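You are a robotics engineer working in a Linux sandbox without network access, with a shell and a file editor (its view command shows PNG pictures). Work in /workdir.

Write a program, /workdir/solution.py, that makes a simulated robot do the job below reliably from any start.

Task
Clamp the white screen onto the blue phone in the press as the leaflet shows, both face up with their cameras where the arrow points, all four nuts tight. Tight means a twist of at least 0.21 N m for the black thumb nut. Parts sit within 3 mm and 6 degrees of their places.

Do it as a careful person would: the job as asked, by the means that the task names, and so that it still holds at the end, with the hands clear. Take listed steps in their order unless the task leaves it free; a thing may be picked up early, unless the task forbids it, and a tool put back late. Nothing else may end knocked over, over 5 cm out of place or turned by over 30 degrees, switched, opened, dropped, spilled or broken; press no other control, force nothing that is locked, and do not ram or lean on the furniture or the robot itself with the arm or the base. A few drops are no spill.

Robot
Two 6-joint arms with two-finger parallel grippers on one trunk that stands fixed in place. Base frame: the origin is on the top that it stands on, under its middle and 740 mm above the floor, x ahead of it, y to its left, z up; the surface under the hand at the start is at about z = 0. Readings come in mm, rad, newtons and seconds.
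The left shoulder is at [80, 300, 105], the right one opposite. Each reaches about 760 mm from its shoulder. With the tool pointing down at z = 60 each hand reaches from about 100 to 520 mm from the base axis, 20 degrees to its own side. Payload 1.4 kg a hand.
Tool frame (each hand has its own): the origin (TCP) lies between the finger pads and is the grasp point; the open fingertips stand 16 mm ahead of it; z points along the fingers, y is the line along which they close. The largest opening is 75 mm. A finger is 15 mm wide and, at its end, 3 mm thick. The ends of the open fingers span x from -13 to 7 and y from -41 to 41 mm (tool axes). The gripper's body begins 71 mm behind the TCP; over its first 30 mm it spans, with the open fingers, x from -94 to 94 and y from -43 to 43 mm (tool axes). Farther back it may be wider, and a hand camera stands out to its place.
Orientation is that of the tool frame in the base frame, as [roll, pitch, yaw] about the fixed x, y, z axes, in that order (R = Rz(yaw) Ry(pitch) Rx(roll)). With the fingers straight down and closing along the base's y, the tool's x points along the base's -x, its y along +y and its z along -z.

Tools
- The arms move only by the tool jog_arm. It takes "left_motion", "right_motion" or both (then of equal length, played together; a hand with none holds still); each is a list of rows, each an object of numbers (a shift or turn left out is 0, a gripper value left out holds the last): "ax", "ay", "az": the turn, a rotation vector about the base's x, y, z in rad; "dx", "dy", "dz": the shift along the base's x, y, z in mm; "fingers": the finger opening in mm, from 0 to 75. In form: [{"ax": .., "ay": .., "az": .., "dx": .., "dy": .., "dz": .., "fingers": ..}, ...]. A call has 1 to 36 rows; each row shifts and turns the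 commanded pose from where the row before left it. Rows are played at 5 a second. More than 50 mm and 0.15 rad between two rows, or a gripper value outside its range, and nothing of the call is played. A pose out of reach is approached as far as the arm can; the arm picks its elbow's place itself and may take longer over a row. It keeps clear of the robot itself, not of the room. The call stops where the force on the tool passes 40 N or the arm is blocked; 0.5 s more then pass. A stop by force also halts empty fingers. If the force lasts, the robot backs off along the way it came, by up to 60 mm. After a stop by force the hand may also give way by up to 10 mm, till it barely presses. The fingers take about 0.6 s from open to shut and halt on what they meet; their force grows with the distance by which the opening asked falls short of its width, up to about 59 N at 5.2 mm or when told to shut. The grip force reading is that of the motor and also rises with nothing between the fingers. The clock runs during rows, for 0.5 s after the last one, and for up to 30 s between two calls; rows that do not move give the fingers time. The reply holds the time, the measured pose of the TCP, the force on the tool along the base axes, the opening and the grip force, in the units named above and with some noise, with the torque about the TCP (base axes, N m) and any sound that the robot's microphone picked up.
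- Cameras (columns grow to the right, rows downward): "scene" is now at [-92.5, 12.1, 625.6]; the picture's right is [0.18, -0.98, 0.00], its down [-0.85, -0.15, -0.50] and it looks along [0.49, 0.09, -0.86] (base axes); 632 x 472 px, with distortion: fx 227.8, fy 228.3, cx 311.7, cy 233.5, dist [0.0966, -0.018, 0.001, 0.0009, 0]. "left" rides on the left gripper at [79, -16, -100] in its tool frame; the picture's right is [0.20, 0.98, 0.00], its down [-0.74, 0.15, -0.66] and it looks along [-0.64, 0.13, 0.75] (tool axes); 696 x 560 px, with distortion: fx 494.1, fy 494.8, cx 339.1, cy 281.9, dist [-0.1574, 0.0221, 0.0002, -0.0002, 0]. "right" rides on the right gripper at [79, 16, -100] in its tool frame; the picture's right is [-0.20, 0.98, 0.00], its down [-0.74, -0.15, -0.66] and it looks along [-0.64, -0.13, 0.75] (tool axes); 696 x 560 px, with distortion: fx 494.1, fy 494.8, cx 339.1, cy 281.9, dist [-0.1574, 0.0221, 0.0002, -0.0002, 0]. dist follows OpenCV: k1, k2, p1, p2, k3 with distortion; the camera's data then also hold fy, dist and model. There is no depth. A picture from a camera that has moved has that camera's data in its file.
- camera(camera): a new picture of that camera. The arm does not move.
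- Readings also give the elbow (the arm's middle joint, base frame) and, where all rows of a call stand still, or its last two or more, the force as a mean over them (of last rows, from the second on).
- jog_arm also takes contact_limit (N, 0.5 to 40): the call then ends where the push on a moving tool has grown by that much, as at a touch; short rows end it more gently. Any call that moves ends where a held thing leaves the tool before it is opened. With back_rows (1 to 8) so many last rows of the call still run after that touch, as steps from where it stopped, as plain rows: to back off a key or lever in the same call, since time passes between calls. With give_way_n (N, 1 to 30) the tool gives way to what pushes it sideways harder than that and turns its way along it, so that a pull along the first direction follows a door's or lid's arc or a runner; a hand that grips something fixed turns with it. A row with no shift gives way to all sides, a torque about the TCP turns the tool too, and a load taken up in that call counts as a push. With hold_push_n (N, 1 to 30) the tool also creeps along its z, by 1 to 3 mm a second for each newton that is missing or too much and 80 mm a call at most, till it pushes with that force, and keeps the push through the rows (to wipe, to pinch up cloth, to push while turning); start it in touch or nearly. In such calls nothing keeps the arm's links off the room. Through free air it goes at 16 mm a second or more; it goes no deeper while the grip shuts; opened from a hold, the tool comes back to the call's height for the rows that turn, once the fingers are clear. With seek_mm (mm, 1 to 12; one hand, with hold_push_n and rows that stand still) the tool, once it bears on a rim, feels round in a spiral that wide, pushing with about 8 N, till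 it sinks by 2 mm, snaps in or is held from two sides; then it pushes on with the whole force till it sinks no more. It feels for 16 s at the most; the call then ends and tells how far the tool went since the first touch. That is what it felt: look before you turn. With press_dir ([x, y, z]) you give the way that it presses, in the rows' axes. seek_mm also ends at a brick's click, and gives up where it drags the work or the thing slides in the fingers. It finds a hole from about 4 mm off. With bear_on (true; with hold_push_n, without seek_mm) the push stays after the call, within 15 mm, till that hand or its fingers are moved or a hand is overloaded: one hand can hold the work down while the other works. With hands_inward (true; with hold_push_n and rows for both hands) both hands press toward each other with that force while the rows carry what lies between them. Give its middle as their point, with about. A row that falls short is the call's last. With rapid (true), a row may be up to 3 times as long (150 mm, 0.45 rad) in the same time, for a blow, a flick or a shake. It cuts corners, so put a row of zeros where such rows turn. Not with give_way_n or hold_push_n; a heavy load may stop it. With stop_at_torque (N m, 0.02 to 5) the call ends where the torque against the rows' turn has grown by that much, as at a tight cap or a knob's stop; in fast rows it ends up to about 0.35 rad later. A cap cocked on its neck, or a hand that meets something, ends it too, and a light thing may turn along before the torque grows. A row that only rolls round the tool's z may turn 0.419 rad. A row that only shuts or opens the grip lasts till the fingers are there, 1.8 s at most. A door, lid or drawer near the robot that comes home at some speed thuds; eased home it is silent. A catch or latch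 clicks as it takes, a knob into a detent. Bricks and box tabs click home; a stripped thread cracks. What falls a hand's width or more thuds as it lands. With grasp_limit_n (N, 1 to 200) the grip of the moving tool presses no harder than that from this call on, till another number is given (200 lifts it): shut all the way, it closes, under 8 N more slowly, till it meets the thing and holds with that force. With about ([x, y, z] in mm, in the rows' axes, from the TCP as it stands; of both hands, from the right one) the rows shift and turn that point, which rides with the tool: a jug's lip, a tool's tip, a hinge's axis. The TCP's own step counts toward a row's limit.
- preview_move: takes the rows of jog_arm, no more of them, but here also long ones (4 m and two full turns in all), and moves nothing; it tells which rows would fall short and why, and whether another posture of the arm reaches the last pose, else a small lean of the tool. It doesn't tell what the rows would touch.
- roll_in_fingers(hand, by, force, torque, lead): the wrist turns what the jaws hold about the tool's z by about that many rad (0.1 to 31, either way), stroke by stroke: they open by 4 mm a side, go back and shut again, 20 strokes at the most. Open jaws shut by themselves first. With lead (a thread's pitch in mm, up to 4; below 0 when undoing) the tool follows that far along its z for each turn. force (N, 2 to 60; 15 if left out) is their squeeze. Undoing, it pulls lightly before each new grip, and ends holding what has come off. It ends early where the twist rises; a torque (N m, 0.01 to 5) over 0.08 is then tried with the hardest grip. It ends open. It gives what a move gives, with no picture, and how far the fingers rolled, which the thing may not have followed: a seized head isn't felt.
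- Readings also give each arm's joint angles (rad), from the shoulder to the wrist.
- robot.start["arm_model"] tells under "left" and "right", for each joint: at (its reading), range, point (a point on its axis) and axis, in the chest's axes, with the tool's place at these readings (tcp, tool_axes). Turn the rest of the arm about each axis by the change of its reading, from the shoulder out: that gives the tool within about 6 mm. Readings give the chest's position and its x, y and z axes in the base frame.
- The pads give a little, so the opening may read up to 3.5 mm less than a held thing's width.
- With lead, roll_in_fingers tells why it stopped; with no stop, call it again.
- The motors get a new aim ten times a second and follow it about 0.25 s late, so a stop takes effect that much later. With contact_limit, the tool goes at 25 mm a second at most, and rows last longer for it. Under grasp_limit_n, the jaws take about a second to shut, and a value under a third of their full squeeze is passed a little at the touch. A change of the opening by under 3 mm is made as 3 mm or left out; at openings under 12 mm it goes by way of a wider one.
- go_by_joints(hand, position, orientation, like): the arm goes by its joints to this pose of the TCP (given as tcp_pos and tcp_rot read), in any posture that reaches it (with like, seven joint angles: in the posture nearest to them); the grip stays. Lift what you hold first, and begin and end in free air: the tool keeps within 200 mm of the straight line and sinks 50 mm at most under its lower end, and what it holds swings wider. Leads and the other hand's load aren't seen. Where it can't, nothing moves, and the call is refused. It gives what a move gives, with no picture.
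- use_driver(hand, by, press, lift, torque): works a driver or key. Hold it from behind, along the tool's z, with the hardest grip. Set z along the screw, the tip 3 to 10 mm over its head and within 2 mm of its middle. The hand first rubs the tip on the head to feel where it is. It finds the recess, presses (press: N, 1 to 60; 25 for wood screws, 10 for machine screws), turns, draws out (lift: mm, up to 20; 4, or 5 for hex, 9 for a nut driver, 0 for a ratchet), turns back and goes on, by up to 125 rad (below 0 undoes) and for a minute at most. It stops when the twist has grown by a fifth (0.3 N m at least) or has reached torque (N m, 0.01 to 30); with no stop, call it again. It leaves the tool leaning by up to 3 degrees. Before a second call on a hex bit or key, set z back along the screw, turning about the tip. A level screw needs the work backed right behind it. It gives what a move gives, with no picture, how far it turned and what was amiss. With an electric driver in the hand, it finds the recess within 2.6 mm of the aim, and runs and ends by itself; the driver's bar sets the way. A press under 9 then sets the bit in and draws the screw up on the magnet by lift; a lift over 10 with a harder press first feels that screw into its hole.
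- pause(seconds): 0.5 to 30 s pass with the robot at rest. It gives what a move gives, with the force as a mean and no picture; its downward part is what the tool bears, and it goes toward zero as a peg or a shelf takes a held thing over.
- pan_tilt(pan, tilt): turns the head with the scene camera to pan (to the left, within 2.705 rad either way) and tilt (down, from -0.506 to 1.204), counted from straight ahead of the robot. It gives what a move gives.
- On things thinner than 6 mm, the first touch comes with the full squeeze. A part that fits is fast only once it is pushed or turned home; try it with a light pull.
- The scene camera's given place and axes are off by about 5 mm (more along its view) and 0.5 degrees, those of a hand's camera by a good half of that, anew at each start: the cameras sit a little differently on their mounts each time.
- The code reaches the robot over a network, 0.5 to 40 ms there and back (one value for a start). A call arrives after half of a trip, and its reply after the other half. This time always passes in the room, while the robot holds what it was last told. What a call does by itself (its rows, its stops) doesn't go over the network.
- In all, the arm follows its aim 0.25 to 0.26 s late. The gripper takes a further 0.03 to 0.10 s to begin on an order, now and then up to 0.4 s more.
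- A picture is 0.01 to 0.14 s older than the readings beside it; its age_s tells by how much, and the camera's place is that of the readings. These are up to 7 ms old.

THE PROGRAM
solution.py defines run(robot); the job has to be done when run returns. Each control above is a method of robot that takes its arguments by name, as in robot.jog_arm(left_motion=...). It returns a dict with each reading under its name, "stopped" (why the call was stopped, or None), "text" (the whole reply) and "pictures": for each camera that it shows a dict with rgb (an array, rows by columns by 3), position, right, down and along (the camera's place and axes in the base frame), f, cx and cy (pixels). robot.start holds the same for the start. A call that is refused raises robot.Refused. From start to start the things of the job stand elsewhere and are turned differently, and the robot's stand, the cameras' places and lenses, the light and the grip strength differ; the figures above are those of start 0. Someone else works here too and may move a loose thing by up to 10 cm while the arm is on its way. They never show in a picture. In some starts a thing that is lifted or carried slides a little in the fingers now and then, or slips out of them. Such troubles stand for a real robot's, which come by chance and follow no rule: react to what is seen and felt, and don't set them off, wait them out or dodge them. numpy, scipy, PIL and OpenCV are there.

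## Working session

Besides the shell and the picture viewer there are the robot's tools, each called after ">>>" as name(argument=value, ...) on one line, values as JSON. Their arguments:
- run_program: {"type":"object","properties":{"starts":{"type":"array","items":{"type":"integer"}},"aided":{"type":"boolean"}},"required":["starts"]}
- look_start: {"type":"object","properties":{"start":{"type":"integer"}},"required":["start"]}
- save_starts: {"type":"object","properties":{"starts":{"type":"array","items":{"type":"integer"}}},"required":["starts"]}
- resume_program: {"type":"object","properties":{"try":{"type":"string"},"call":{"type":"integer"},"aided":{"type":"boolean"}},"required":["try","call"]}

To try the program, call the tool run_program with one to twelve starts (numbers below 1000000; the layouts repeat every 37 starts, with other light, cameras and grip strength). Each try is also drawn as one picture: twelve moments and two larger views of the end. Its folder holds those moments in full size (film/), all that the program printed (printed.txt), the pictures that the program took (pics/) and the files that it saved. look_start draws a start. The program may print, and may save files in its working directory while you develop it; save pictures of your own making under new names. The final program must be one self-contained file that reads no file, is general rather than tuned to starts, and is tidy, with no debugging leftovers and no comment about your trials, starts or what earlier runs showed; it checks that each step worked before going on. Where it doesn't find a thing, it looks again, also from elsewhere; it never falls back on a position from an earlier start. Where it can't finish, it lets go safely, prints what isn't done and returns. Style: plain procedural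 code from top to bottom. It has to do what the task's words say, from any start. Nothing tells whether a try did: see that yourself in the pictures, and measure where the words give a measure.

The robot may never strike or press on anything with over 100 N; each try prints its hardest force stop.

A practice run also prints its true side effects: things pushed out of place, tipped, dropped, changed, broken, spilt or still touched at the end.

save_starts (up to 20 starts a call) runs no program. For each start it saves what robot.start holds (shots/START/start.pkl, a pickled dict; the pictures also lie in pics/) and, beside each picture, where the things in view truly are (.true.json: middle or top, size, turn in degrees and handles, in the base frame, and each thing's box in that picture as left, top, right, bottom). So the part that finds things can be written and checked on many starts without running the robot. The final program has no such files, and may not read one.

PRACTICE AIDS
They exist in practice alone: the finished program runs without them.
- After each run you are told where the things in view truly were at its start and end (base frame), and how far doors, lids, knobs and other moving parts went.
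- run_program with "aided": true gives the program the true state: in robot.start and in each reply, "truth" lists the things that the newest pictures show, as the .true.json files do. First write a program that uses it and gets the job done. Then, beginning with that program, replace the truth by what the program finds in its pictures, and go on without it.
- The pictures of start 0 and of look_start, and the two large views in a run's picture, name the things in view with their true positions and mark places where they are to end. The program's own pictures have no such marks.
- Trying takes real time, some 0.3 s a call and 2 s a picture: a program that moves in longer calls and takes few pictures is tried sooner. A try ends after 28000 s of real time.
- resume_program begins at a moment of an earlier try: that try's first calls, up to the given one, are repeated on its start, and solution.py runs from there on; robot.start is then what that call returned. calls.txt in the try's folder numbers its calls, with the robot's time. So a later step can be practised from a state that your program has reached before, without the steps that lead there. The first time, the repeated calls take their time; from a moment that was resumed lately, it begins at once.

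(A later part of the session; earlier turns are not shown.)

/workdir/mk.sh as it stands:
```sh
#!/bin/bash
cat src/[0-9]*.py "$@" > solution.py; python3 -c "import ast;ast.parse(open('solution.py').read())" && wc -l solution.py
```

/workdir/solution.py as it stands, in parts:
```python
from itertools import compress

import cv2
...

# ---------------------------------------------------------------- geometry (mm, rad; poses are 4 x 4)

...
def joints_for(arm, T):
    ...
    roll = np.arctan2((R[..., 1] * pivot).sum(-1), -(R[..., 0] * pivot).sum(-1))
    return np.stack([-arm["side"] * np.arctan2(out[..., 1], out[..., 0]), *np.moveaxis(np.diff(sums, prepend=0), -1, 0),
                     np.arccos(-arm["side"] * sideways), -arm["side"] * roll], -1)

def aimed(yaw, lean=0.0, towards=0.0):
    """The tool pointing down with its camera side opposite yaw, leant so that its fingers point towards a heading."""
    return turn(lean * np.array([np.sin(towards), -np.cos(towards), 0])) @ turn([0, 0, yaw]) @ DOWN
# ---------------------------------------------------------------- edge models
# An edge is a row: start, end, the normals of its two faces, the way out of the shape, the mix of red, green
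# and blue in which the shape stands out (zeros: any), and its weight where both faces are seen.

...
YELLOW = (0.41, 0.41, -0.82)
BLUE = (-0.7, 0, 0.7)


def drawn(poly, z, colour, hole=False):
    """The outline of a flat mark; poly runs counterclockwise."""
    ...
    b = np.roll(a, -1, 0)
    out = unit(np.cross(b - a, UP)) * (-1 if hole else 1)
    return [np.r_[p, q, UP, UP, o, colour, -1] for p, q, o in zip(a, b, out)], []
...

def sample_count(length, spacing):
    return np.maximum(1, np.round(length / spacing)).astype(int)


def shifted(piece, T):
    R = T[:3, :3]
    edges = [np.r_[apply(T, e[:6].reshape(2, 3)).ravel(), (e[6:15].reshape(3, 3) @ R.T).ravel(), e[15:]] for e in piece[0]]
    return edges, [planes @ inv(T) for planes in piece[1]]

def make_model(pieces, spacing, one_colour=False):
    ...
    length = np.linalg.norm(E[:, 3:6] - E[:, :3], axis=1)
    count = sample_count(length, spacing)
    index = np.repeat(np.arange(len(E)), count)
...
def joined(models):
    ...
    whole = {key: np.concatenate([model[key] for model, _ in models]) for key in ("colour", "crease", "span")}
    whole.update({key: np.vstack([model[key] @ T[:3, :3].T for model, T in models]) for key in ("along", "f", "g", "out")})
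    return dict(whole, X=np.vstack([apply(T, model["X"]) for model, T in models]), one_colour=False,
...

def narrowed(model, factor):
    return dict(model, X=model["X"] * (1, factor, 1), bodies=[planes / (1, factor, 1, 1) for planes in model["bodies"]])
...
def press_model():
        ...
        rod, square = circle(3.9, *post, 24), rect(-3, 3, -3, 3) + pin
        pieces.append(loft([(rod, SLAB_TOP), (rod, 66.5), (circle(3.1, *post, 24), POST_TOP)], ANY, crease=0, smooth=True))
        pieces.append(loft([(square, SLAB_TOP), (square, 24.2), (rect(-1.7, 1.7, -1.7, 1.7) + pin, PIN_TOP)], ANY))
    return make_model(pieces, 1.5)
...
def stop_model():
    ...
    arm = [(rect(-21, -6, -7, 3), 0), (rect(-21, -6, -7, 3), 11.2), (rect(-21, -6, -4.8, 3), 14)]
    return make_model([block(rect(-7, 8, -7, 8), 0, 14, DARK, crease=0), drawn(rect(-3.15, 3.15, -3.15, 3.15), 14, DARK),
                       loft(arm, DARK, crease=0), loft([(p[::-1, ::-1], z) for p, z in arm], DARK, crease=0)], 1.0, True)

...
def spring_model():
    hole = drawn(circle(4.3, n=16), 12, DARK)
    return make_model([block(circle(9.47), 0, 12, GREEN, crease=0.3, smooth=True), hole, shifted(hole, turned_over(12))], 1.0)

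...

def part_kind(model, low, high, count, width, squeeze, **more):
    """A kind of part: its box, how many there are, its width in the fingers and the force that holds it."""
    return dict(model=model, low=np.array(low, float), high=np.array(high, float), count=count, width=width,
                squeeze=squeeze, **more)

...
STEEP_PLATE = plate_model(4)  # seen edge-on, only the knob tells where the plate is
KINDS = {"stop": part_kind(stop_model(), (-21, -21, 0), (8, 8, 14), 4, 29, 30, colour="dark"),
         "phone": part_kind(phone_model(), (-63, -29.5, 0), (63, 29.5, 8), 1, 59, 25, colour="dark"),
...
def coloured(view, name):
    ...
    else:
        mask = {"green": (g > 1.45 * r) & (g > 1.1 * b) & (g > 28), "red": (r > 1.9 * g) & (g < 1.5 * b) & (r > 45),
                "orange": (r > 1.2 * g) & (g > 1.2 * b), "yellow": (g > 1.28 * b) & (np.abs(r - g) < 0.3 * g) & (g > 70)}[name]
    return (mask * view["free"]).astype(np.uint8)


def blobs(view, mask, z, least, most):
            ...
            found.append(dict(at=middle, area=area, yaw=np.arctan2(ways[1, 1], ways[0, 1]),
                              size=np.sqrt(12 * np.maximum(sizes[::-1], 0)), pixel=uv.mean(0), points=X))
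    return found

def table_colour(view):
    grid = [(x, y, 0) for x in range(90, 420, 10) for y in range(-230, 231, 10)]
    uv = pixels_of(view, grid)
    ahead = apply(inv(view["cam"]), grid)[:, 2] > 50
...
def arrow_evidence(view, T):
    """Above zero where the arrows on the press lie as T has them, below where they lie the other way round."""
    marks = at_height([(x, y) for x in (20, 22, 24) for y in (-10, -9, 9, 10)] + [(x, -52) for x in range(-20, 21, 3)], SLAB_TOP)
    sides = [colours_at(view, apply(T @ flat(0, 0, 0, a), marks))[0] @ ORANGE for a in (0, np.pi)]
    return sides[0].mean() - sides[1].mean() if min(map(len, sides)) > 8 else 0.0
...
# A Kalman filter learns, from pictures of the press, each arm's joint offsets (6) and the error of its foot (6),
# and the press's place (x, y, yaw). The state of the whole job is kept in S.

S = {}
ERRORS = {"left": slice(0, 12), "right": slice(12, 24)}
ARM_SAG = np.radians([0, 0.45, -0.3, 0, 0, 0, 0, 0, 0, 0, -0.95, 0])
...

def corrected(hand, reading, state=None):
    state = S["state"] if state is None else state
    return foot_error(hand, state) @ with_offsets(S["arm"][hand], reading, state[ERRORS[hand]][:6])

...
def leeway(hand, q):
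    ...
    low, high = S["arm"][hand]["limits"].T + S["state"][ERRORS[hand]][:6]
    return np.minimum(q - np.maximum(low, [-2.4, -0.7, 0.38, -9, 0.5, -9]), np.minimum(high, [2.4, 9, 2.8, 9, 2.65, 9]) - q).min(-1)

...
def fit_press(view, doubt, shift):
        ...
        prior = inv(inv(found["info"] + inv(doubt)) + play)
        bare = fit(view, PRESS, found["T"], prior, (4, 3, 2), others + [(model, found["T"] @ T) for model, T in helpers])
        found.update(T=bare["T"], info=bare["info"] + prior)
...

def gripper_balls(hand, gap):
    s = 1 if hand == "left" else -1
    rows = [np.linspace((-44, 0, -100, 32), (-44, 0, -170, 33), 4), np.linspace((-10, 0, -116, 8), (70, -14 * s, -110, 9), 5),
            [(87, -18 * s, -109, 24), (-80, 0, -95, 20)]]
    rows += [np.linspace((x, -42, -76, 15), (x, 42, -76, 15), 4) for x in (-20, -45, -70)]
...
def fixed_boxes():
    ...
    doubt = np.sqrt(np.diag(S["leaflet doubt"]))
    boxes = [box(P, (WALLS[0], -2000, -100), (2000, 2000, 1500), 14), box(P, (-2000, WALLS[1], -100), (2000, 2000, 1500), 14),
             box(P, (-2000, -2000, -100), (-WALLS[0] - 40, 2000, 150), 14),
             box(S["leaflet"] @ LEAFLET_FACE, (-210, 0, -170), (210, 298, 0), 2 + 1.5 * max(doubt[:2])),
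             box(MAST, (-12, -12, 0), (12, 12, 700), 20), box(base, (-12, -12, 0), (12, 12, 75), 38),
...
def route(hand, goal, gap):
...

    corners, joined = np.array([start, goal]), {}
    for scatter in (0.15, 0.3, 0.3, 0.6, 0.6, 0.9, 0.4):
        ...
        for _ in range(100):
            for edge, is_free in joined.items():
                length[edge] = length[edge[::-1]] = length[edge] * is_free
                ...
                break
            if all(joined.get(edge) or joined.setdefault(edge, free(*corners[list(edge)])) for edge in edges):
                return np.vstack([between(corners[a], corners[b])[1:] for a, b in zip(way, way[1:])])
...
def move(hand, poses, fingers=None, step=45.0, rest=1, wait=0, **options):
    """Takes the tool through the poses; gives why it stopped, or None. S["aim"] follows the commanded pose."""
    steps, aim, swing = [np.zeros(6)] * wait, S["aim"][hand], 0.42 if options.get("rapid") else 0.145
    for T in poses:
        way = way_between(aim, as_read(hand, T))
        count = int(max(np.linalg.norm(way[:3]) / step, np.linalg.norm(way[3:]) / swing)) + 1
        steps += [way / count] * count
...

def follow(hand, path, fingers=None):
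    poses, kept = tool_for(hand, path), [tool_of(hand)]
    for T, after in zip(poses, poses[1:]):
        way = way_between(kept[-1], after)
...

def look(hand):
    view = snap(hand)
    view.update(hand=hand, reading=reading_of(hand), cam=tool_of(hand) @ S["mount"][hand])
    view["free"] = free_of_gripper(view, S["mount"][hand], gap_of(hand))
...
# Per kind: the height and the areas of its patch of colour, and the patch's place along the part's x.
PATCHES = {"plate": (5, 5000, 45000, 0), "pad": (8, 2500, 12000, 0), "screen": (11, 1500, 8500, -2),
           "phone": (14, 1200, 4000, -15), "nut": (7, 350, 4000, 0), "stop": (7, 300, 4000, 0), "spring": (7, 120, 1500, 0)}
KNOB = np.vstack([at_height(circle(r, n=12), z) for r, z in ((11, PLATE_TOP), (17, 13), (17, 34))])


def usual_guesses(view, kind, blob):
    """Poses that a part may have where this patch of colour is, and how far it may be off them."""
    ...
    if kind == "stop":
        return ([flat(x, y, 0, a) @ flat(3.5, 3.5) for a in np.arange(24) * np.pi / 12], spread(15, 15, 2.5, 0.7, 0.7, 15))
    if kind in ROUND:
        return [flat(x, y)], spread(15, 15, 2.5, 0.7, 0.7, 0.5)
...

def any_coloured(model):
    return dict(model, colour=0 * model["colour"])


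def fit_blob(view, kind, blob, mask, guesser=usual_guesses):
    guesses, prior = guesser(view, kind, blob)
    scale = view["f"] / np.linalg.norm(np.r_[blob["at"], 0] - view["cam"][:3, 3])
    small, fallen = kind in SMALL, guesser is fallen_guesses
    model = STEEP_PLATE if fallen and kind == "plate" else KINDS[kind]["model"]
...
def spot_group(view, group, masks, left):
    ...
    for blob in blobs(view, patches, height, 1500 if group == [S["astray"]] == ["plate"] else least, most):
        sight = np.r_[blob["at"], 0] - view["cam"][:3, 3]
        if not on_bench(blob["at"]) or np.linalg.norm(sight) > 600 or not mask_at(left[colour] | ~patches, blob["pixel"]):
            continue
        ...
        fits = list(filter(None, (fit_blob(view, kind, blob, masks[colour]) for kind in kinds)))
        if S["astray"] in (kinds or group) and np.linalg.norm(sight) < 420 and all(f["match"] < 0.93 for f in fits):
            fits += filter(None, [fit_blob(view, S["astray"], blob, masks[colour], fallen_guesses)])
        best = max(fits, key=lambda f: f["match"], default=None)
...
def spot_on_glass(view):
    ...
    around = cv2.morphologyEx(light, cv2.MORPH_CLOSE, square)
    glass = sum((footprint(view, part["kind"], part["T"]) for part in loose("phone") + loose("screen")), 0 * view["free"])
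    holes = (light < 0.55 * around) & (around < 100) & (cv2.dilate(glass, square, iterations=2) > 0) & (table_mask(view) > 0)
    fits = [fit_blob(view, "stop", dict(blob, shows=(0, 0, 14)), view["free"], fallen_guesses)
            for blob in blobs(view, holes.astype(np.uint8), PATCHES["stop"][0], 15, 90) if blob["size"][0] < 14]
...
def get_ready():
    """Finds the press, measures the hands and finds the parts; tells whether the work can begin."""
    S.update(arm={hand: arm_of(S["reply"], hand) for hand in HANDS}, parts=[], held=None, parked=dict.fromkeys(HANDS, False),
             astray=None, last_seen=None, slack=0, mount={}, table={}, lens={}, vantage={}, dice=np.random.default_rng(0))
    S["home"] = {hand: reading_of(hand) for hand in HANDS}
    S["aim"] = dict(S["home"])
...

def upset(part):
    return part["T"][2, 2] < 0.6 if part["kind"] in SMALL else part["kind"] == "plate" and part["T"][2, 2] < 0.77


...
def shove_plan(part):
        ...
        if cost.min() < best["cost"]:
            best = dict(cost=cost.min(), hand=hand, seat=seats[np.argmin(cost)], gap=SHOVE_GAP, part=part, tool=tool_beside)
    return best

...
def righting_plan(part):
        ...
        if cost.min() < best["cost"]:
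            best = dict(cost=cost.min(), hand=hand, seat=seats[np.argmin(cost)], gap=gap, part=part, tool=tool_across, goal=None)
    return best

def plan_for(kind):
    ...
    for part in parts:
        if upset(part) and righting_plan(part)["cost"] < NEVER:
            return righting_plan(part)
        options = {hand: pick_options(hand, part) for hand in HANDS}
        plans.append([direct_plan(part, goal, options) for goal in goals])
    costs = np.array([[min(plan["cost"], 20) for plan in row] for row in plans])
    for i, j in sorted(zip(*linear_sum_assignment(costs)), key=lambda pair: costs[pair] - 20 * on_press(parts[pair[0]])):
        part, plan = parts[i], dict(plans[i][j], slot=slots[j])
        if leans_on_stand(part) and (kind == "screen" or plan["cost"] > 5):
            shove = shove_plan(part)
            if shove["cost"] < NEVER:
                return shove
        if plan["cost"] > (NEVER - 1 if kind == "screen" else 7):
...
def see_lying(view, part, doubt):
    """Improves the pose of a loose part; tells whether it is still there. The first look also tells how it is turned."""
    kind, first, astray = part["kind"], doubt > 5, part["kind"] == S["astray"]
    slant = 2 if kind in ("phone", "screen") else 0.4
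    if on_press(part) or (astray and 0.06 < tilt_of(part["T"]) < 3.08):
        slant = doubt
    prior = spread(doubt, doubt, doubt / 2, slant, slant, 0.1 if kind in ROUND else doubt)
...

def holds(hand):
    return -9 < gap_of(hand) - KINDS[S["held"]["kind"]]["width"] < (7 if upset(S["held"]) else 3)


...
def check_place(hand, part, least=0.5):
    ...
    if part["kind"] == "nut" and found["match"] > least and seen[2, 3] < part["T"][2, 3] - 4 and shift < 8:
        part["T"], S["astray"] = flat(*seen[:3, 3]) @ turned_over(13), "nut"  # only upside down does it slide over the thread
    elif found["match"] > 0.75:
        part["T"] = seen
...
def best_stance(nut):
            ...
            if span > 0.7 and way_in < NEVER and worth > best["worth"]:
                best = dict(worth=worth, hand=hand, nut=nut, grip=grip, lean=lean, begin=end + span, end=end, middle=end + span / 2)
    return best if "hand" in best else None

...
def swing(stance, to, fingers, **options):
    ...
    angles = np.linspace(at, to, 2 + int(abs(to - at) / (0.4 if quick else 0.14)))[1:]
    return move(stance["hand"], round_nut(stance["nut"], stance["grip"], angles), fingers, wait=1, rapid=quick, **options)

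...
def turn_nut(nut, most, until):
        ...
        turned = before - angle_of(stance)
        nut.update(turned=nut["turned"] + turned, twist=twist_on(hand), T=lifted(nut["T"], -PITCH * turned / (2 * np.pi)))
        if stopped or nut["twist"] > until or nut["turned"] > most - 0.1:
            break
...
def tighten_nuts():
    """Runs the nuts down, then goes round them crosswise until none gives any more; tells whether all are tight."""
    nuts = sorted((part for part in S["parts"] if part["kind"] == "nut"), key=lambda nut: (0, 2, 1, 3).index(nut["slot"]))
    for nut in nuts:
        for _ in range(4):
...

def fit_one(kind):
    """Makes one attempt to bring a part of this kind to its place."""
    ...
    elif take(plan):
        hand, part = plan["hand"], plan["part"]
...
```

```bash
cd /workdir && python - <<'E'
from ed import *
sub('10','from itertools import compress\n','''"""Clamps the white screen onto the blue phone in the press.

The head's camera finds the press; the hands' cameras find the parts and show the arms' errors. The corner stops,
phone, screen, pad, plate, springs and nuts are then put in one by one, each checked in a picture, and the nuts are
tightened crosswise. A part that slips or is not where it was is sought again.
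"""
from itertools import compress
''')
sub('15','''    return np.stack([-arm["side"] * np.arctan2(out[..., 1], out[..., 0]), *np.moveaxis(np.diff(sums, prepend=0), -1, 0),
                     np.arccos(-arm["side"] * sideways), -arm["side"] * roll], -1)''','''    heading, bends = np.arctan2(out[..., 1], out[..., 0]), np.moveaxis(np.diff(sums, prepend=0), -1, 0)
    return np.stack([-arm["side"] * heading, *bends, np.arccos(-arm["side"] * sideways), -arm["side"] * roll], -1)''')
sub('15','''    return turn(lean * np.array([np.sin(towards), -np.cos(towards), 0])) @ turn([0, 0, yaw]) @ DOWN
''','''    return turn(lean * np.array([np.sin(towards), -np.cos(towards), 0])) @ turn([0, 0, yaw]) @ DOWN


''')
sub('20','BLUE = (-0.7, 0, 0.7)\n','')
sub('20','def drawn(poly, z, colour, hole=False):','def drawn(poly, z, colour):')
sub('20',' * (-1 if hole else 1)','')
sub('20','''def sample_count(length, spacing):
    return np.maximum(1, np.round(length / spacing)).astype(int)


''','')
sub('20','count = sample_count(length, spacing)','count = np.maximum(1, np.round(length / spacing)).astype(int)')
sub('20','''    edges = [np.r_[apply(T, e[:6].reshape(2, 3)).ravel(), (e[6:15].reshape(3, 3) @ R.T).ravel(), e[15:]] for e in piece[0]]''','''    edges = [np.r_[apply(T, e[:6].reshape(2, 3)).ravel(), (e[6:15].reshape(3, 3) @ R.T).ravel(), e[15:]]
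             for e in piece[0]]''')
sub('20','''    whole.update({key: np.vstack([model[key] @ T[:3, :3].T for model, T in models]) for key in ("along", "f", "g", "out")})''','''    for key in ("along", "f", "g", "out"):
        whole[key] = np.vstack([model[key] @ T[:3, :3].T for model, T in models])''')
sub('20','''def narrowed(model, factor):''','''def any_coloured(model):
    return dict(model, colour=0 * model["colour"])


def narrowed(model, factor):''')
sub('55','''def any_coloured(model):
    return dict(model, colour=0 * model["colour"])


''','')
sub('27','''        pieces.append(loft([(rod, SLAB_TOP), (rod, 66.5), (circle(3.1, *post, 24), POST_TOP)], ANY, crease=0, smooth=True))
''','''        rings = [(rod, SLAB_TOP), (rod, 66.5), (circle(3.1, *post, 24), POST_TOP)]
        pieces.append(loft(rings, ANY, crease=0, smooth=True))
''')
sub('27','''    return make_model([block(rect(-7, 8, -7, 8), 0, 14, DARK, crease=0), drawn(rect(-3.15, 3.15, -3.15, 3.15), 14, DARK),
                       loft(arm, DARK, crease=0), loft([(p[::-1, ::-1], z) for p, z in arm], DARK, crease=0)], 1.0, True)''','''    pieces = [block(rect(-7, 8, -7, 8), 0, 14, DARK, crease=0), drawn(rect(-3.15, 3.15, -3.15, 3.15), 14, DARK),
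              loft(arm, DARK, crease=0), loft([(p[::-1, ::-1], z) for p, z in arm], DARK, crease=0)]
    return make_model(pieces, 1.0, one_colour=True)''')
sub('27','''    hole = drawn(circle(4.3, n=16), 12, DARK)
    return make_model([block(circle(9.47), 0, 12, GREEN, crease=0.3, smooth=True), hole, shifted(hole, turned_over(12))], 1.0)''','''    body, hole = block(circle(9.47), 0, 12, GREEN, crease=0.3, smooth=True), drawn(circle(4.3, n=16), 12, DARK)
    return make_model([body, hole, shifted(hole, turned_over(12))], 1.0)''')
sub('27','''def part_kind(model, low, high, count, width, squeeze, **more):
    """A kind of part: its box, how many there are, its width in the fingers and the force that holds it."""
    return dict(model=model, low=np.array(low, float), high=np.array(high, float), count=count, width=width,
                squeeze=squeeze, **more)''','''def part_kind(model, low, high, count, width, squeeze, colour):
    """A kind of part: its box, how many there are, its width in the fingers and the force that holds it."""
    return dict(model=model, low=np.array(low, float), high=np.array(high, float), count=count, width=width,
                squeeze=squeeze, colour=colour)''')
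sub('27','''KINDS = {"stop"''','''# The kinds of parts, in the order of the leaflet's steps.
KINDS = {"stop"''')
sub('35','''        mask = {"green": (g > 1.45 * r) & (g > 1.1 * b) & (g > 28), "red": (r > 1.9 * g) & (g < 1.5 * b) & (r > 45),
                "orange": (r > 1.2 * g) & (g > 1.2 * b), "yellow": (g > 1.28 * b) & (np.abs(r - g) < 0.3 * g) & (g > 70)}[name]''','''        mask = {"green": (g > 1.45 * r) & (g > 1.1 * b) & (g > 28),
                "red": (r > 1.9 * g) & (g < 1.5 * b) & (r > 45),
                "orange": (r > 1.2 * g) & (g > 1.2 * b),
                "yellow": (g > 1.28 * b) & (np.abs(r - g) < 0.3 * g) & (g > 70)}[name]''')
sub('35',', pixel=uv.mean(0), points=X))',', pixel=uv.mean(0)))')
sub('35','''    marks = at_height([(x, y) for x in (20, 22, 24) for y in (-10, -9, 9, 10)] + [(x, -52) for x in range(-20, 21, 3)], SLAB_TOP)
''','''    marks = [(x, y, SLAB_TOP) for x in (20, 22, 24) for y in (-10, -9, 9, 10)]
    marks += [(x, -52, SLAB_TOP) for x in range(-20, 21, 3)]
''')
sub('35','''def table_colour(view):
''','''def table_colour(view):
    """The commonest light colour in the middle of the bench."""
''')
sub('40','''# and the press's place (x, y, yaw). The state of the whole job is kept in S.

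S = {}
''','''# and the press's place (x, y, yaw).

''')
sub('40','''    return np.minimum(q - np.maximum(low, [-2.4, -0.7, 0.38, -9, 0.5, -9]), np.minimum(high, [2.4, 9, 2.8, 9, 2.65, 9]) - q).min(-1)''','''    low, high = np.maximum(low, [-2.4, -0.7, 0.38, -9, 0.5, -9]), np.minimum(high, [2.4, 9, 2.8, 9, 2.65, 9])
    return np.minimum(q - low, high - q).min(-1)''')
sub('40','''        bare = fit(view, PRESS, found["T"], prior, (4, 3, 2), others + [(model, found["T"] @ T) for model, T in helpers])''','''        others += [(model, found["T"] @ T) for model, T in helpers]
        bare = fit(view, PRESS, found["T"], prior, (4, 3, 2), others)''')
sub('40','''def corrected(hand, reading, state=None):
''','''def corrected(hand, reading, state=None):
    """The tool's true pose for a reading."""
''')
sub('45','''    rows = [np.linspace((-44, 0, -100, 32), (-44, 0, -170, 33), 4), np.linspace((-10, 0, -116, 8), (70, -14 * s, -110, 9), 5),
            [(87, -18 * s, -109, 24), (-80, 0, -95, 20)]]''','''    rows = [np.linspace((-44, 0, -100, 32), (-44, 0, -170, 33), 4),
            np.linspace((-10, 0, -116, 8), (70, -14 * s, -110, 9), 5), [(87, -18 * s, -109, 24), (-80, 0, -95, 20)]]''')
sub('45','''    boxes = [box(P, (WALLS[0], -2000, -100), (2000, 2000, 1500), 14), box(P, (-2000, WALLS[1], -100), (2000, 2000, 1500), 14),
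''','''    boxes = [box(P, (WALLS[0], -2000, -100), (2000, 2000, 1500), 14),
             box(P, (-2000, WALLS[1], -100), (2000, 2000, 1500), 14),
''')
sub('45','corners, joined = np.array','corners, checked = np.array')
sub('45','in joined.items()','in checked.items()')
sub('45','joined.get(edge) or joined.setdefault(','checked.get(edge) or checked.setdefault(')
sub('45','''def gripper_balls(hand, gap):
''','''def gripper_balls(hand, gap):
    """The gripper with its camera and fingers, in the tool's frame."""
''')
sub('50','steps, aim, swing =','steps, aim, most_turn =')
sub('50','/ swing))','/ most_turn))')
sub('50','''def follow(hand, path, fingers=None):
''','''def follow(hand, path, fingers=None):
    """Takes the arm along a path of joint angles; tells whether nothing stopped it."""
''')
sub('55','''PATCHES = {"plate": (5, 5000, 45000, 0), "pad": (8, 2500, 12000, 0), "screen": (11, 1500, 8500, -2),
           "phone": (14, 1200, 4000, -15), "nut": (7, 350, 4000, 0), "stop": (7, 300, 4000, 0), "spring": (7, 120, 1500, 0)}''','''PATCHES = {"plate": (5, 5000, 45000, 0), "pad": (8, 2500, 12000, 0), "screen": (11, 1500, 8500, -2),
           "phone": (14, 1200, 4000, -15), "nut": (7, 350, 4000, 0), "stop": (7, 300, 4000, 0),
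           "spring": (7, 120, 1500, 0)}''')
sub('55','def usual_guesses(view, kind, blob):','def usual_guesses(kind, blob):')
sub('55','''        return ([flat(x, y, 0, a) @ flat(3.5, 3.5) for a in np.arange(24) * np.pi / 12], spread(15, 15, 2.5, 0.7, 0.7, 15))''','''        return ([flat(x, y, 0, a) @ flat(3.5, 3.5) for a in np.arange(24) * np.pi / 12],
                spread(15, 15, 2.5, 0.7, 0.7, 15))''')
sub('55','''def fit_blob(view, kind, blob, mask, guesser=usual_guesses):
    guesses, prior = guesser(view, kind, blob)
''','''def fit_blob(view, kind, blob, mask, fallen=False):
    """The fit of a part to a patch of the mask, or None. A patch may name the point of the part that it "shows"."""
    guesses, prior = fallen_guesses(view, kind, blob) if fallen else usual_guesses(kind, blob)
''')
sub('55','small, fallen = kind in SMALL, guesser is fallen_guesses','small = kind in SMALL')
sub('55','''        sight = np.r_[blob["at"], 0] - view["cam"][:3, 3]
        if not on_bench(blob["at"]) or np.linalg.norm(sight) > 600 or not''','''        distance = np.linalg.norm(np.r_[blob["at"], 0] - view["cam"][:3, 3])
        if not on_bench(blob["at"]) or distance > 600 or not''')
sub('55','np.linalg.norm(sight) < 420','distance < 420')
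sub('55','masks[colour], fallen_guesses)','masks[colour], fallen=True)')
sub('55','view["free"], fallen_guesses)','view["free"], fallen=True)')
sub('55','''    glass = sum((footprint(view, part["kind"], part["T"]) for part in loose("phone") + loose("screen")), 0 * view["free"])
    holes = (light < 0.55 * around) & (around < 100) & (cv2.dilate(glass, square, iterations=2) > 0) & (table_mask(view) > 0)
''','''    glass = np.zeros_like(view["free"])
    for part in loose("phone") + loose("screen"):
        glass |= cv2.dilate(footprint(view, part["kind"], part["T"]), square, iterations=2)
    holes = (light < 0.55 * around) & (around < 100) & (glass > 0) & (table_mask(view) > 0)
''')
sub('55','''def look(hand):
''','''def look(hand):
    """A new view from a hand's camera, placed by the tool's corrected pose."""
''')
sub('58','''    S.update(arm={hand: arm_of(S["reply"], hand) for hand in HANDS}, parts=[], held=None, parked=dict.fromkeys(HANDS, False),
             astray=None, last_seen=None, slack=0, mount={}, table={}, lens={}, vantage={}, dice=np.random.default_rng(0))
''','''    S.update(parts=[], held=None, parked=dict.fromkeys(HANDS, False), astray=None, last_seen=None, slack=0,
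             mount={}, table={}, lens={}, vantage={}, dice=np.random.default_rng(0))
    S["arm"] = {hand: arm_of(S["reply"], hand) for hand in HANDS}
''')
sub('60','''            best = dict(cost=cost.min(), hand=hand, seat=seats[np.argmin(cost)], gap=SHOVE_GAP, part=part, tool=tool_beside)
    return best''','''            best = dict(cost=cost.min(), hand=hand, seat=seats[np.argmin(cost)])
    return dict(best, gap=SHOVE_GAP, part=part, tool=tool_beside)''')
sub('60','''            best = dict(cost=cost.min(), hand=hand, seat=seats[np.argmin(cost)], gap=gap, part=part, tool=tool_across, goal=None)
    return best''','''            best = dict(cost=cost.min(), hand=hand, seat=seats[np.argmin(cost)])
    return dict(best, gap=gap, part=part, tool=tool_across, goal=None)''')
sub('60','''    for i, j in sorted(zip(*linear_sum_assignment(costs)), key=lambda pair: costs[pair] - 20 * on_press(parts[pair[0]])):''','''    pairs = zip(*linear_sum_assignment(costs))
    for i, j in sorted(pairs, key=lambda pair: costs[pair] - 20 * on_press(parts[pair[0]])):''')
sub('60','''            shove = shove_plan(part)
            if shove["cost"] < NEVER:
                return shove''','''            shoving = shove_plan(part)
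            if shoving["cost"] < NEVER:
                return shoving''')
sub('60','''        if upset(part) and righting_plan(part)["cost"] < NEVER:
            return righting_plan(part)
''','''        if upset(part):
            righting = righting_plan(part)
            if righting["cost"] < NEVER:
                return righting
''')
sub('60','''def upset(part):
''','''def upset(part):
    """Whether a part lies so far from upright that it has to be righted first."""
''')
sub('65','''    """Improves the pose of a loose part; tells whether it is still there. The first look also tells how it is turned."""
''','''    """Improves the pose of a loose part; tells whether it is still there.

    The first look also tells which way a screen points, and adds to the lead of a fallen stop's likelier side up.
    """
''')
sub('65','''        part["T"], S["astray"] = flat(*seen[:3, 3]) @ turned_over(13), "nut"  # only upside down does it slide over the thread
''','''        # A nut slides over the thread only if it is upside down.
        part["T"], S["astray"] = flat(*seen[:3, 3]) @ turned_over(13), "nut"
''')
sub('65','''def holds(hand):
''','''def holds(hand):
    """Whether the opening is that of the part that the hand should hold."""
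''')
sub('70','''                best = dict(worth=worth, hand=hand, nut=nut, grip=grip, lean=lean, begin=end + span, end=end, middle=end + span / 2)''','''                best = dict(worth=worth, hand=hand, nut=nut, grip=grip, lean=lean,
                            begin=end + span, end=end, middle=end + span / 2)''')
sub('70','''    return move(stance["hand"], round_nut(stance["nut"], stance["grip"], angles), fingers, wait=1, rapid=quick, **options)''','''    poses = round_nut(stance["nut"], stance["grip"], angles)
    return move(stance["hand"], poses, fingers, wait=1, rapid=quick, **options)''')
sub('70','''        nut.update(turned=nut["turned"] + turned, twist=twist_on(hand), T=lifted(nut["T"], -PITCH * turned / (2 * np.pi)))
''','''        nut.update(turned=nut["turned"] + turned, twist=twist_on(hand))
        nut["T"] = lifted(nut["T"], -PITCH * turned / (2 * np.pi))
''')
sub('70','''    nuts = sorted((part for part in S["parts"] if part["kind"] == "nut"), key=lambda nut: (0, 2, 1, 3).index(nut["slot"]))
''','''    nuts = [part for slot in (0, 2, 1, 3) for part in S["parts"] if part["kind"] == "nut" and part.get("slot") == slot]
''')
sub('80','''def fit_one(kind):''','''def deliver(plan):
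    """Takes the held part to its slot, or to the spot where it is to be gripped anew; tells whether it got there."""
    hand, part = plan["hand"], plan["part"]
    if plan["slot"] is None:
        return lay_down(hand, plan["goal"])
    if not any(put(plan) for _ in range(3)):
        return False
    let_go(hand, KINDS[part["kind"]]["width"] + 7)
    check_place(hand, part)
    return True


def fit_one(kind):''')
sub('80','''        hand, part = plan["hand"], plan["part"]
        if plan["goal"] is None or not (lay_down(hand, plan["goal"]) if plan["slot"] is None else any(put(plan) for _ in range(3))):
            get_rid_of_load(hand)
        elif part["placed"]:
            let_go(hand, KINDS[kind]["width"] + 7)
            check_place(hand, part)
''','''        if plan["goal"] is None or not deliver(plan):
            get_rid_of_load(plan["hand"])
''')
sub('80','''def do_kind(kind):
''','''def do_kind(kind):
    """Puts all parts of a kind in their places; tells whether they are there."""
''')
sub('10','''# ---------------------------------------------------------------- geometry''','''# The state of the job:
#   robot, reply   the robot and its last reply;  aim: each hand's commanded pose;  parked: whether an arm is folded up
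#   state, doubt   the estimate of the arms' errors and of the press's place;  mount: each camera's pose on its tool
#   parts          the parts that are known;  held, grip: the one in the fingers, and the tool's pose in its frame
#   astray         the kind of a part that may have fallen;  last_seen: where to seek it
#   slack          by how much the clearances are eased after no grip was found
S = {}


# ---------------------------------------------------------------- geometry''')
import glob,re
fs=sorted(glob.glob('src/[0-9]*.py'))
for k,f in enumerate(fs):
    s=open(f).read().strip('\n')+'\n'
    open(f,'w').write(s if k==0 else '\n\n'+s)
E
./mk.sh; awk 'length>120{print FILENAME":"FNR": "$0}' src/*.py; python -m pyflakes solution.py 2>&1 | head; python -m pycodestyle --max-line-length=120 solution.py 2>&1 | head -5; head -30 solution.py; grep -n "fallen_guesses\|usual_guesses" dev/*.py t71.py | head
```

```text
2311 solution.py
python3.13: No module named pyflakes
python3.13: No module named pycodestyle
"""Clamps the white screen onto the blue phone in the press.

The head's camera finds the press; the hands' cameras find the parts and show the arms' errors. The corner stops,
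phone, screen, pad, plate, springs and nuts are then put in one by one, each checked in a picture, and the nuts are
tightened crosswise. A part that slips or is not where it was is sought again.
"""
from itertools import compress

import cv2
import numpy as np
from numpy.linalg import inv
from scipy.optimize import linear_sum_assignment
from scipy.sparse.csgraph import dijkstra
from scipy.spatial.transform import Rotation

# The state of the job:
#   robot, reply   the robot and its last reply;  aim: each hand's commanded pose;  parked: whether an arm is folded up
#   state, doubt   the estimate of the arms' errors and of the press's place;  mount: each camera's pose on its tool
#   parts          the parts that are known;  held, grip: the one in the fingers, and the tool's pose in its frame
#   astray         the kind of a part that may have fallen;  last_seen: where to seek it
#   slack          by how much the clearances are eased after no grip was found
S = {}


# ---------------------------------------------------------------- geometry (mm, rad; poses are 4 x 4)

UP = np.array([0.0, 0.0, 1.0])


def unit(v):
```

```bash
cd /workdir && python - <<'E'
from ed import *
sub('70','''    nuts = [part for slot in (0, 2, 1, 3) for part in S["parts"] if part["kind"] == "nut" and part.get("slot") == slot]
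''','''    on_posts = {part["slot"]: part for part in S["parts"] if part["kind"] == "nut" and part["placed"]}
    nuts = [on_posts[slot] for slot in (0, 2, 1, 3)]
''')
E
./mk.sh dev/dbg.py
```

```text
2384 solution.py
```

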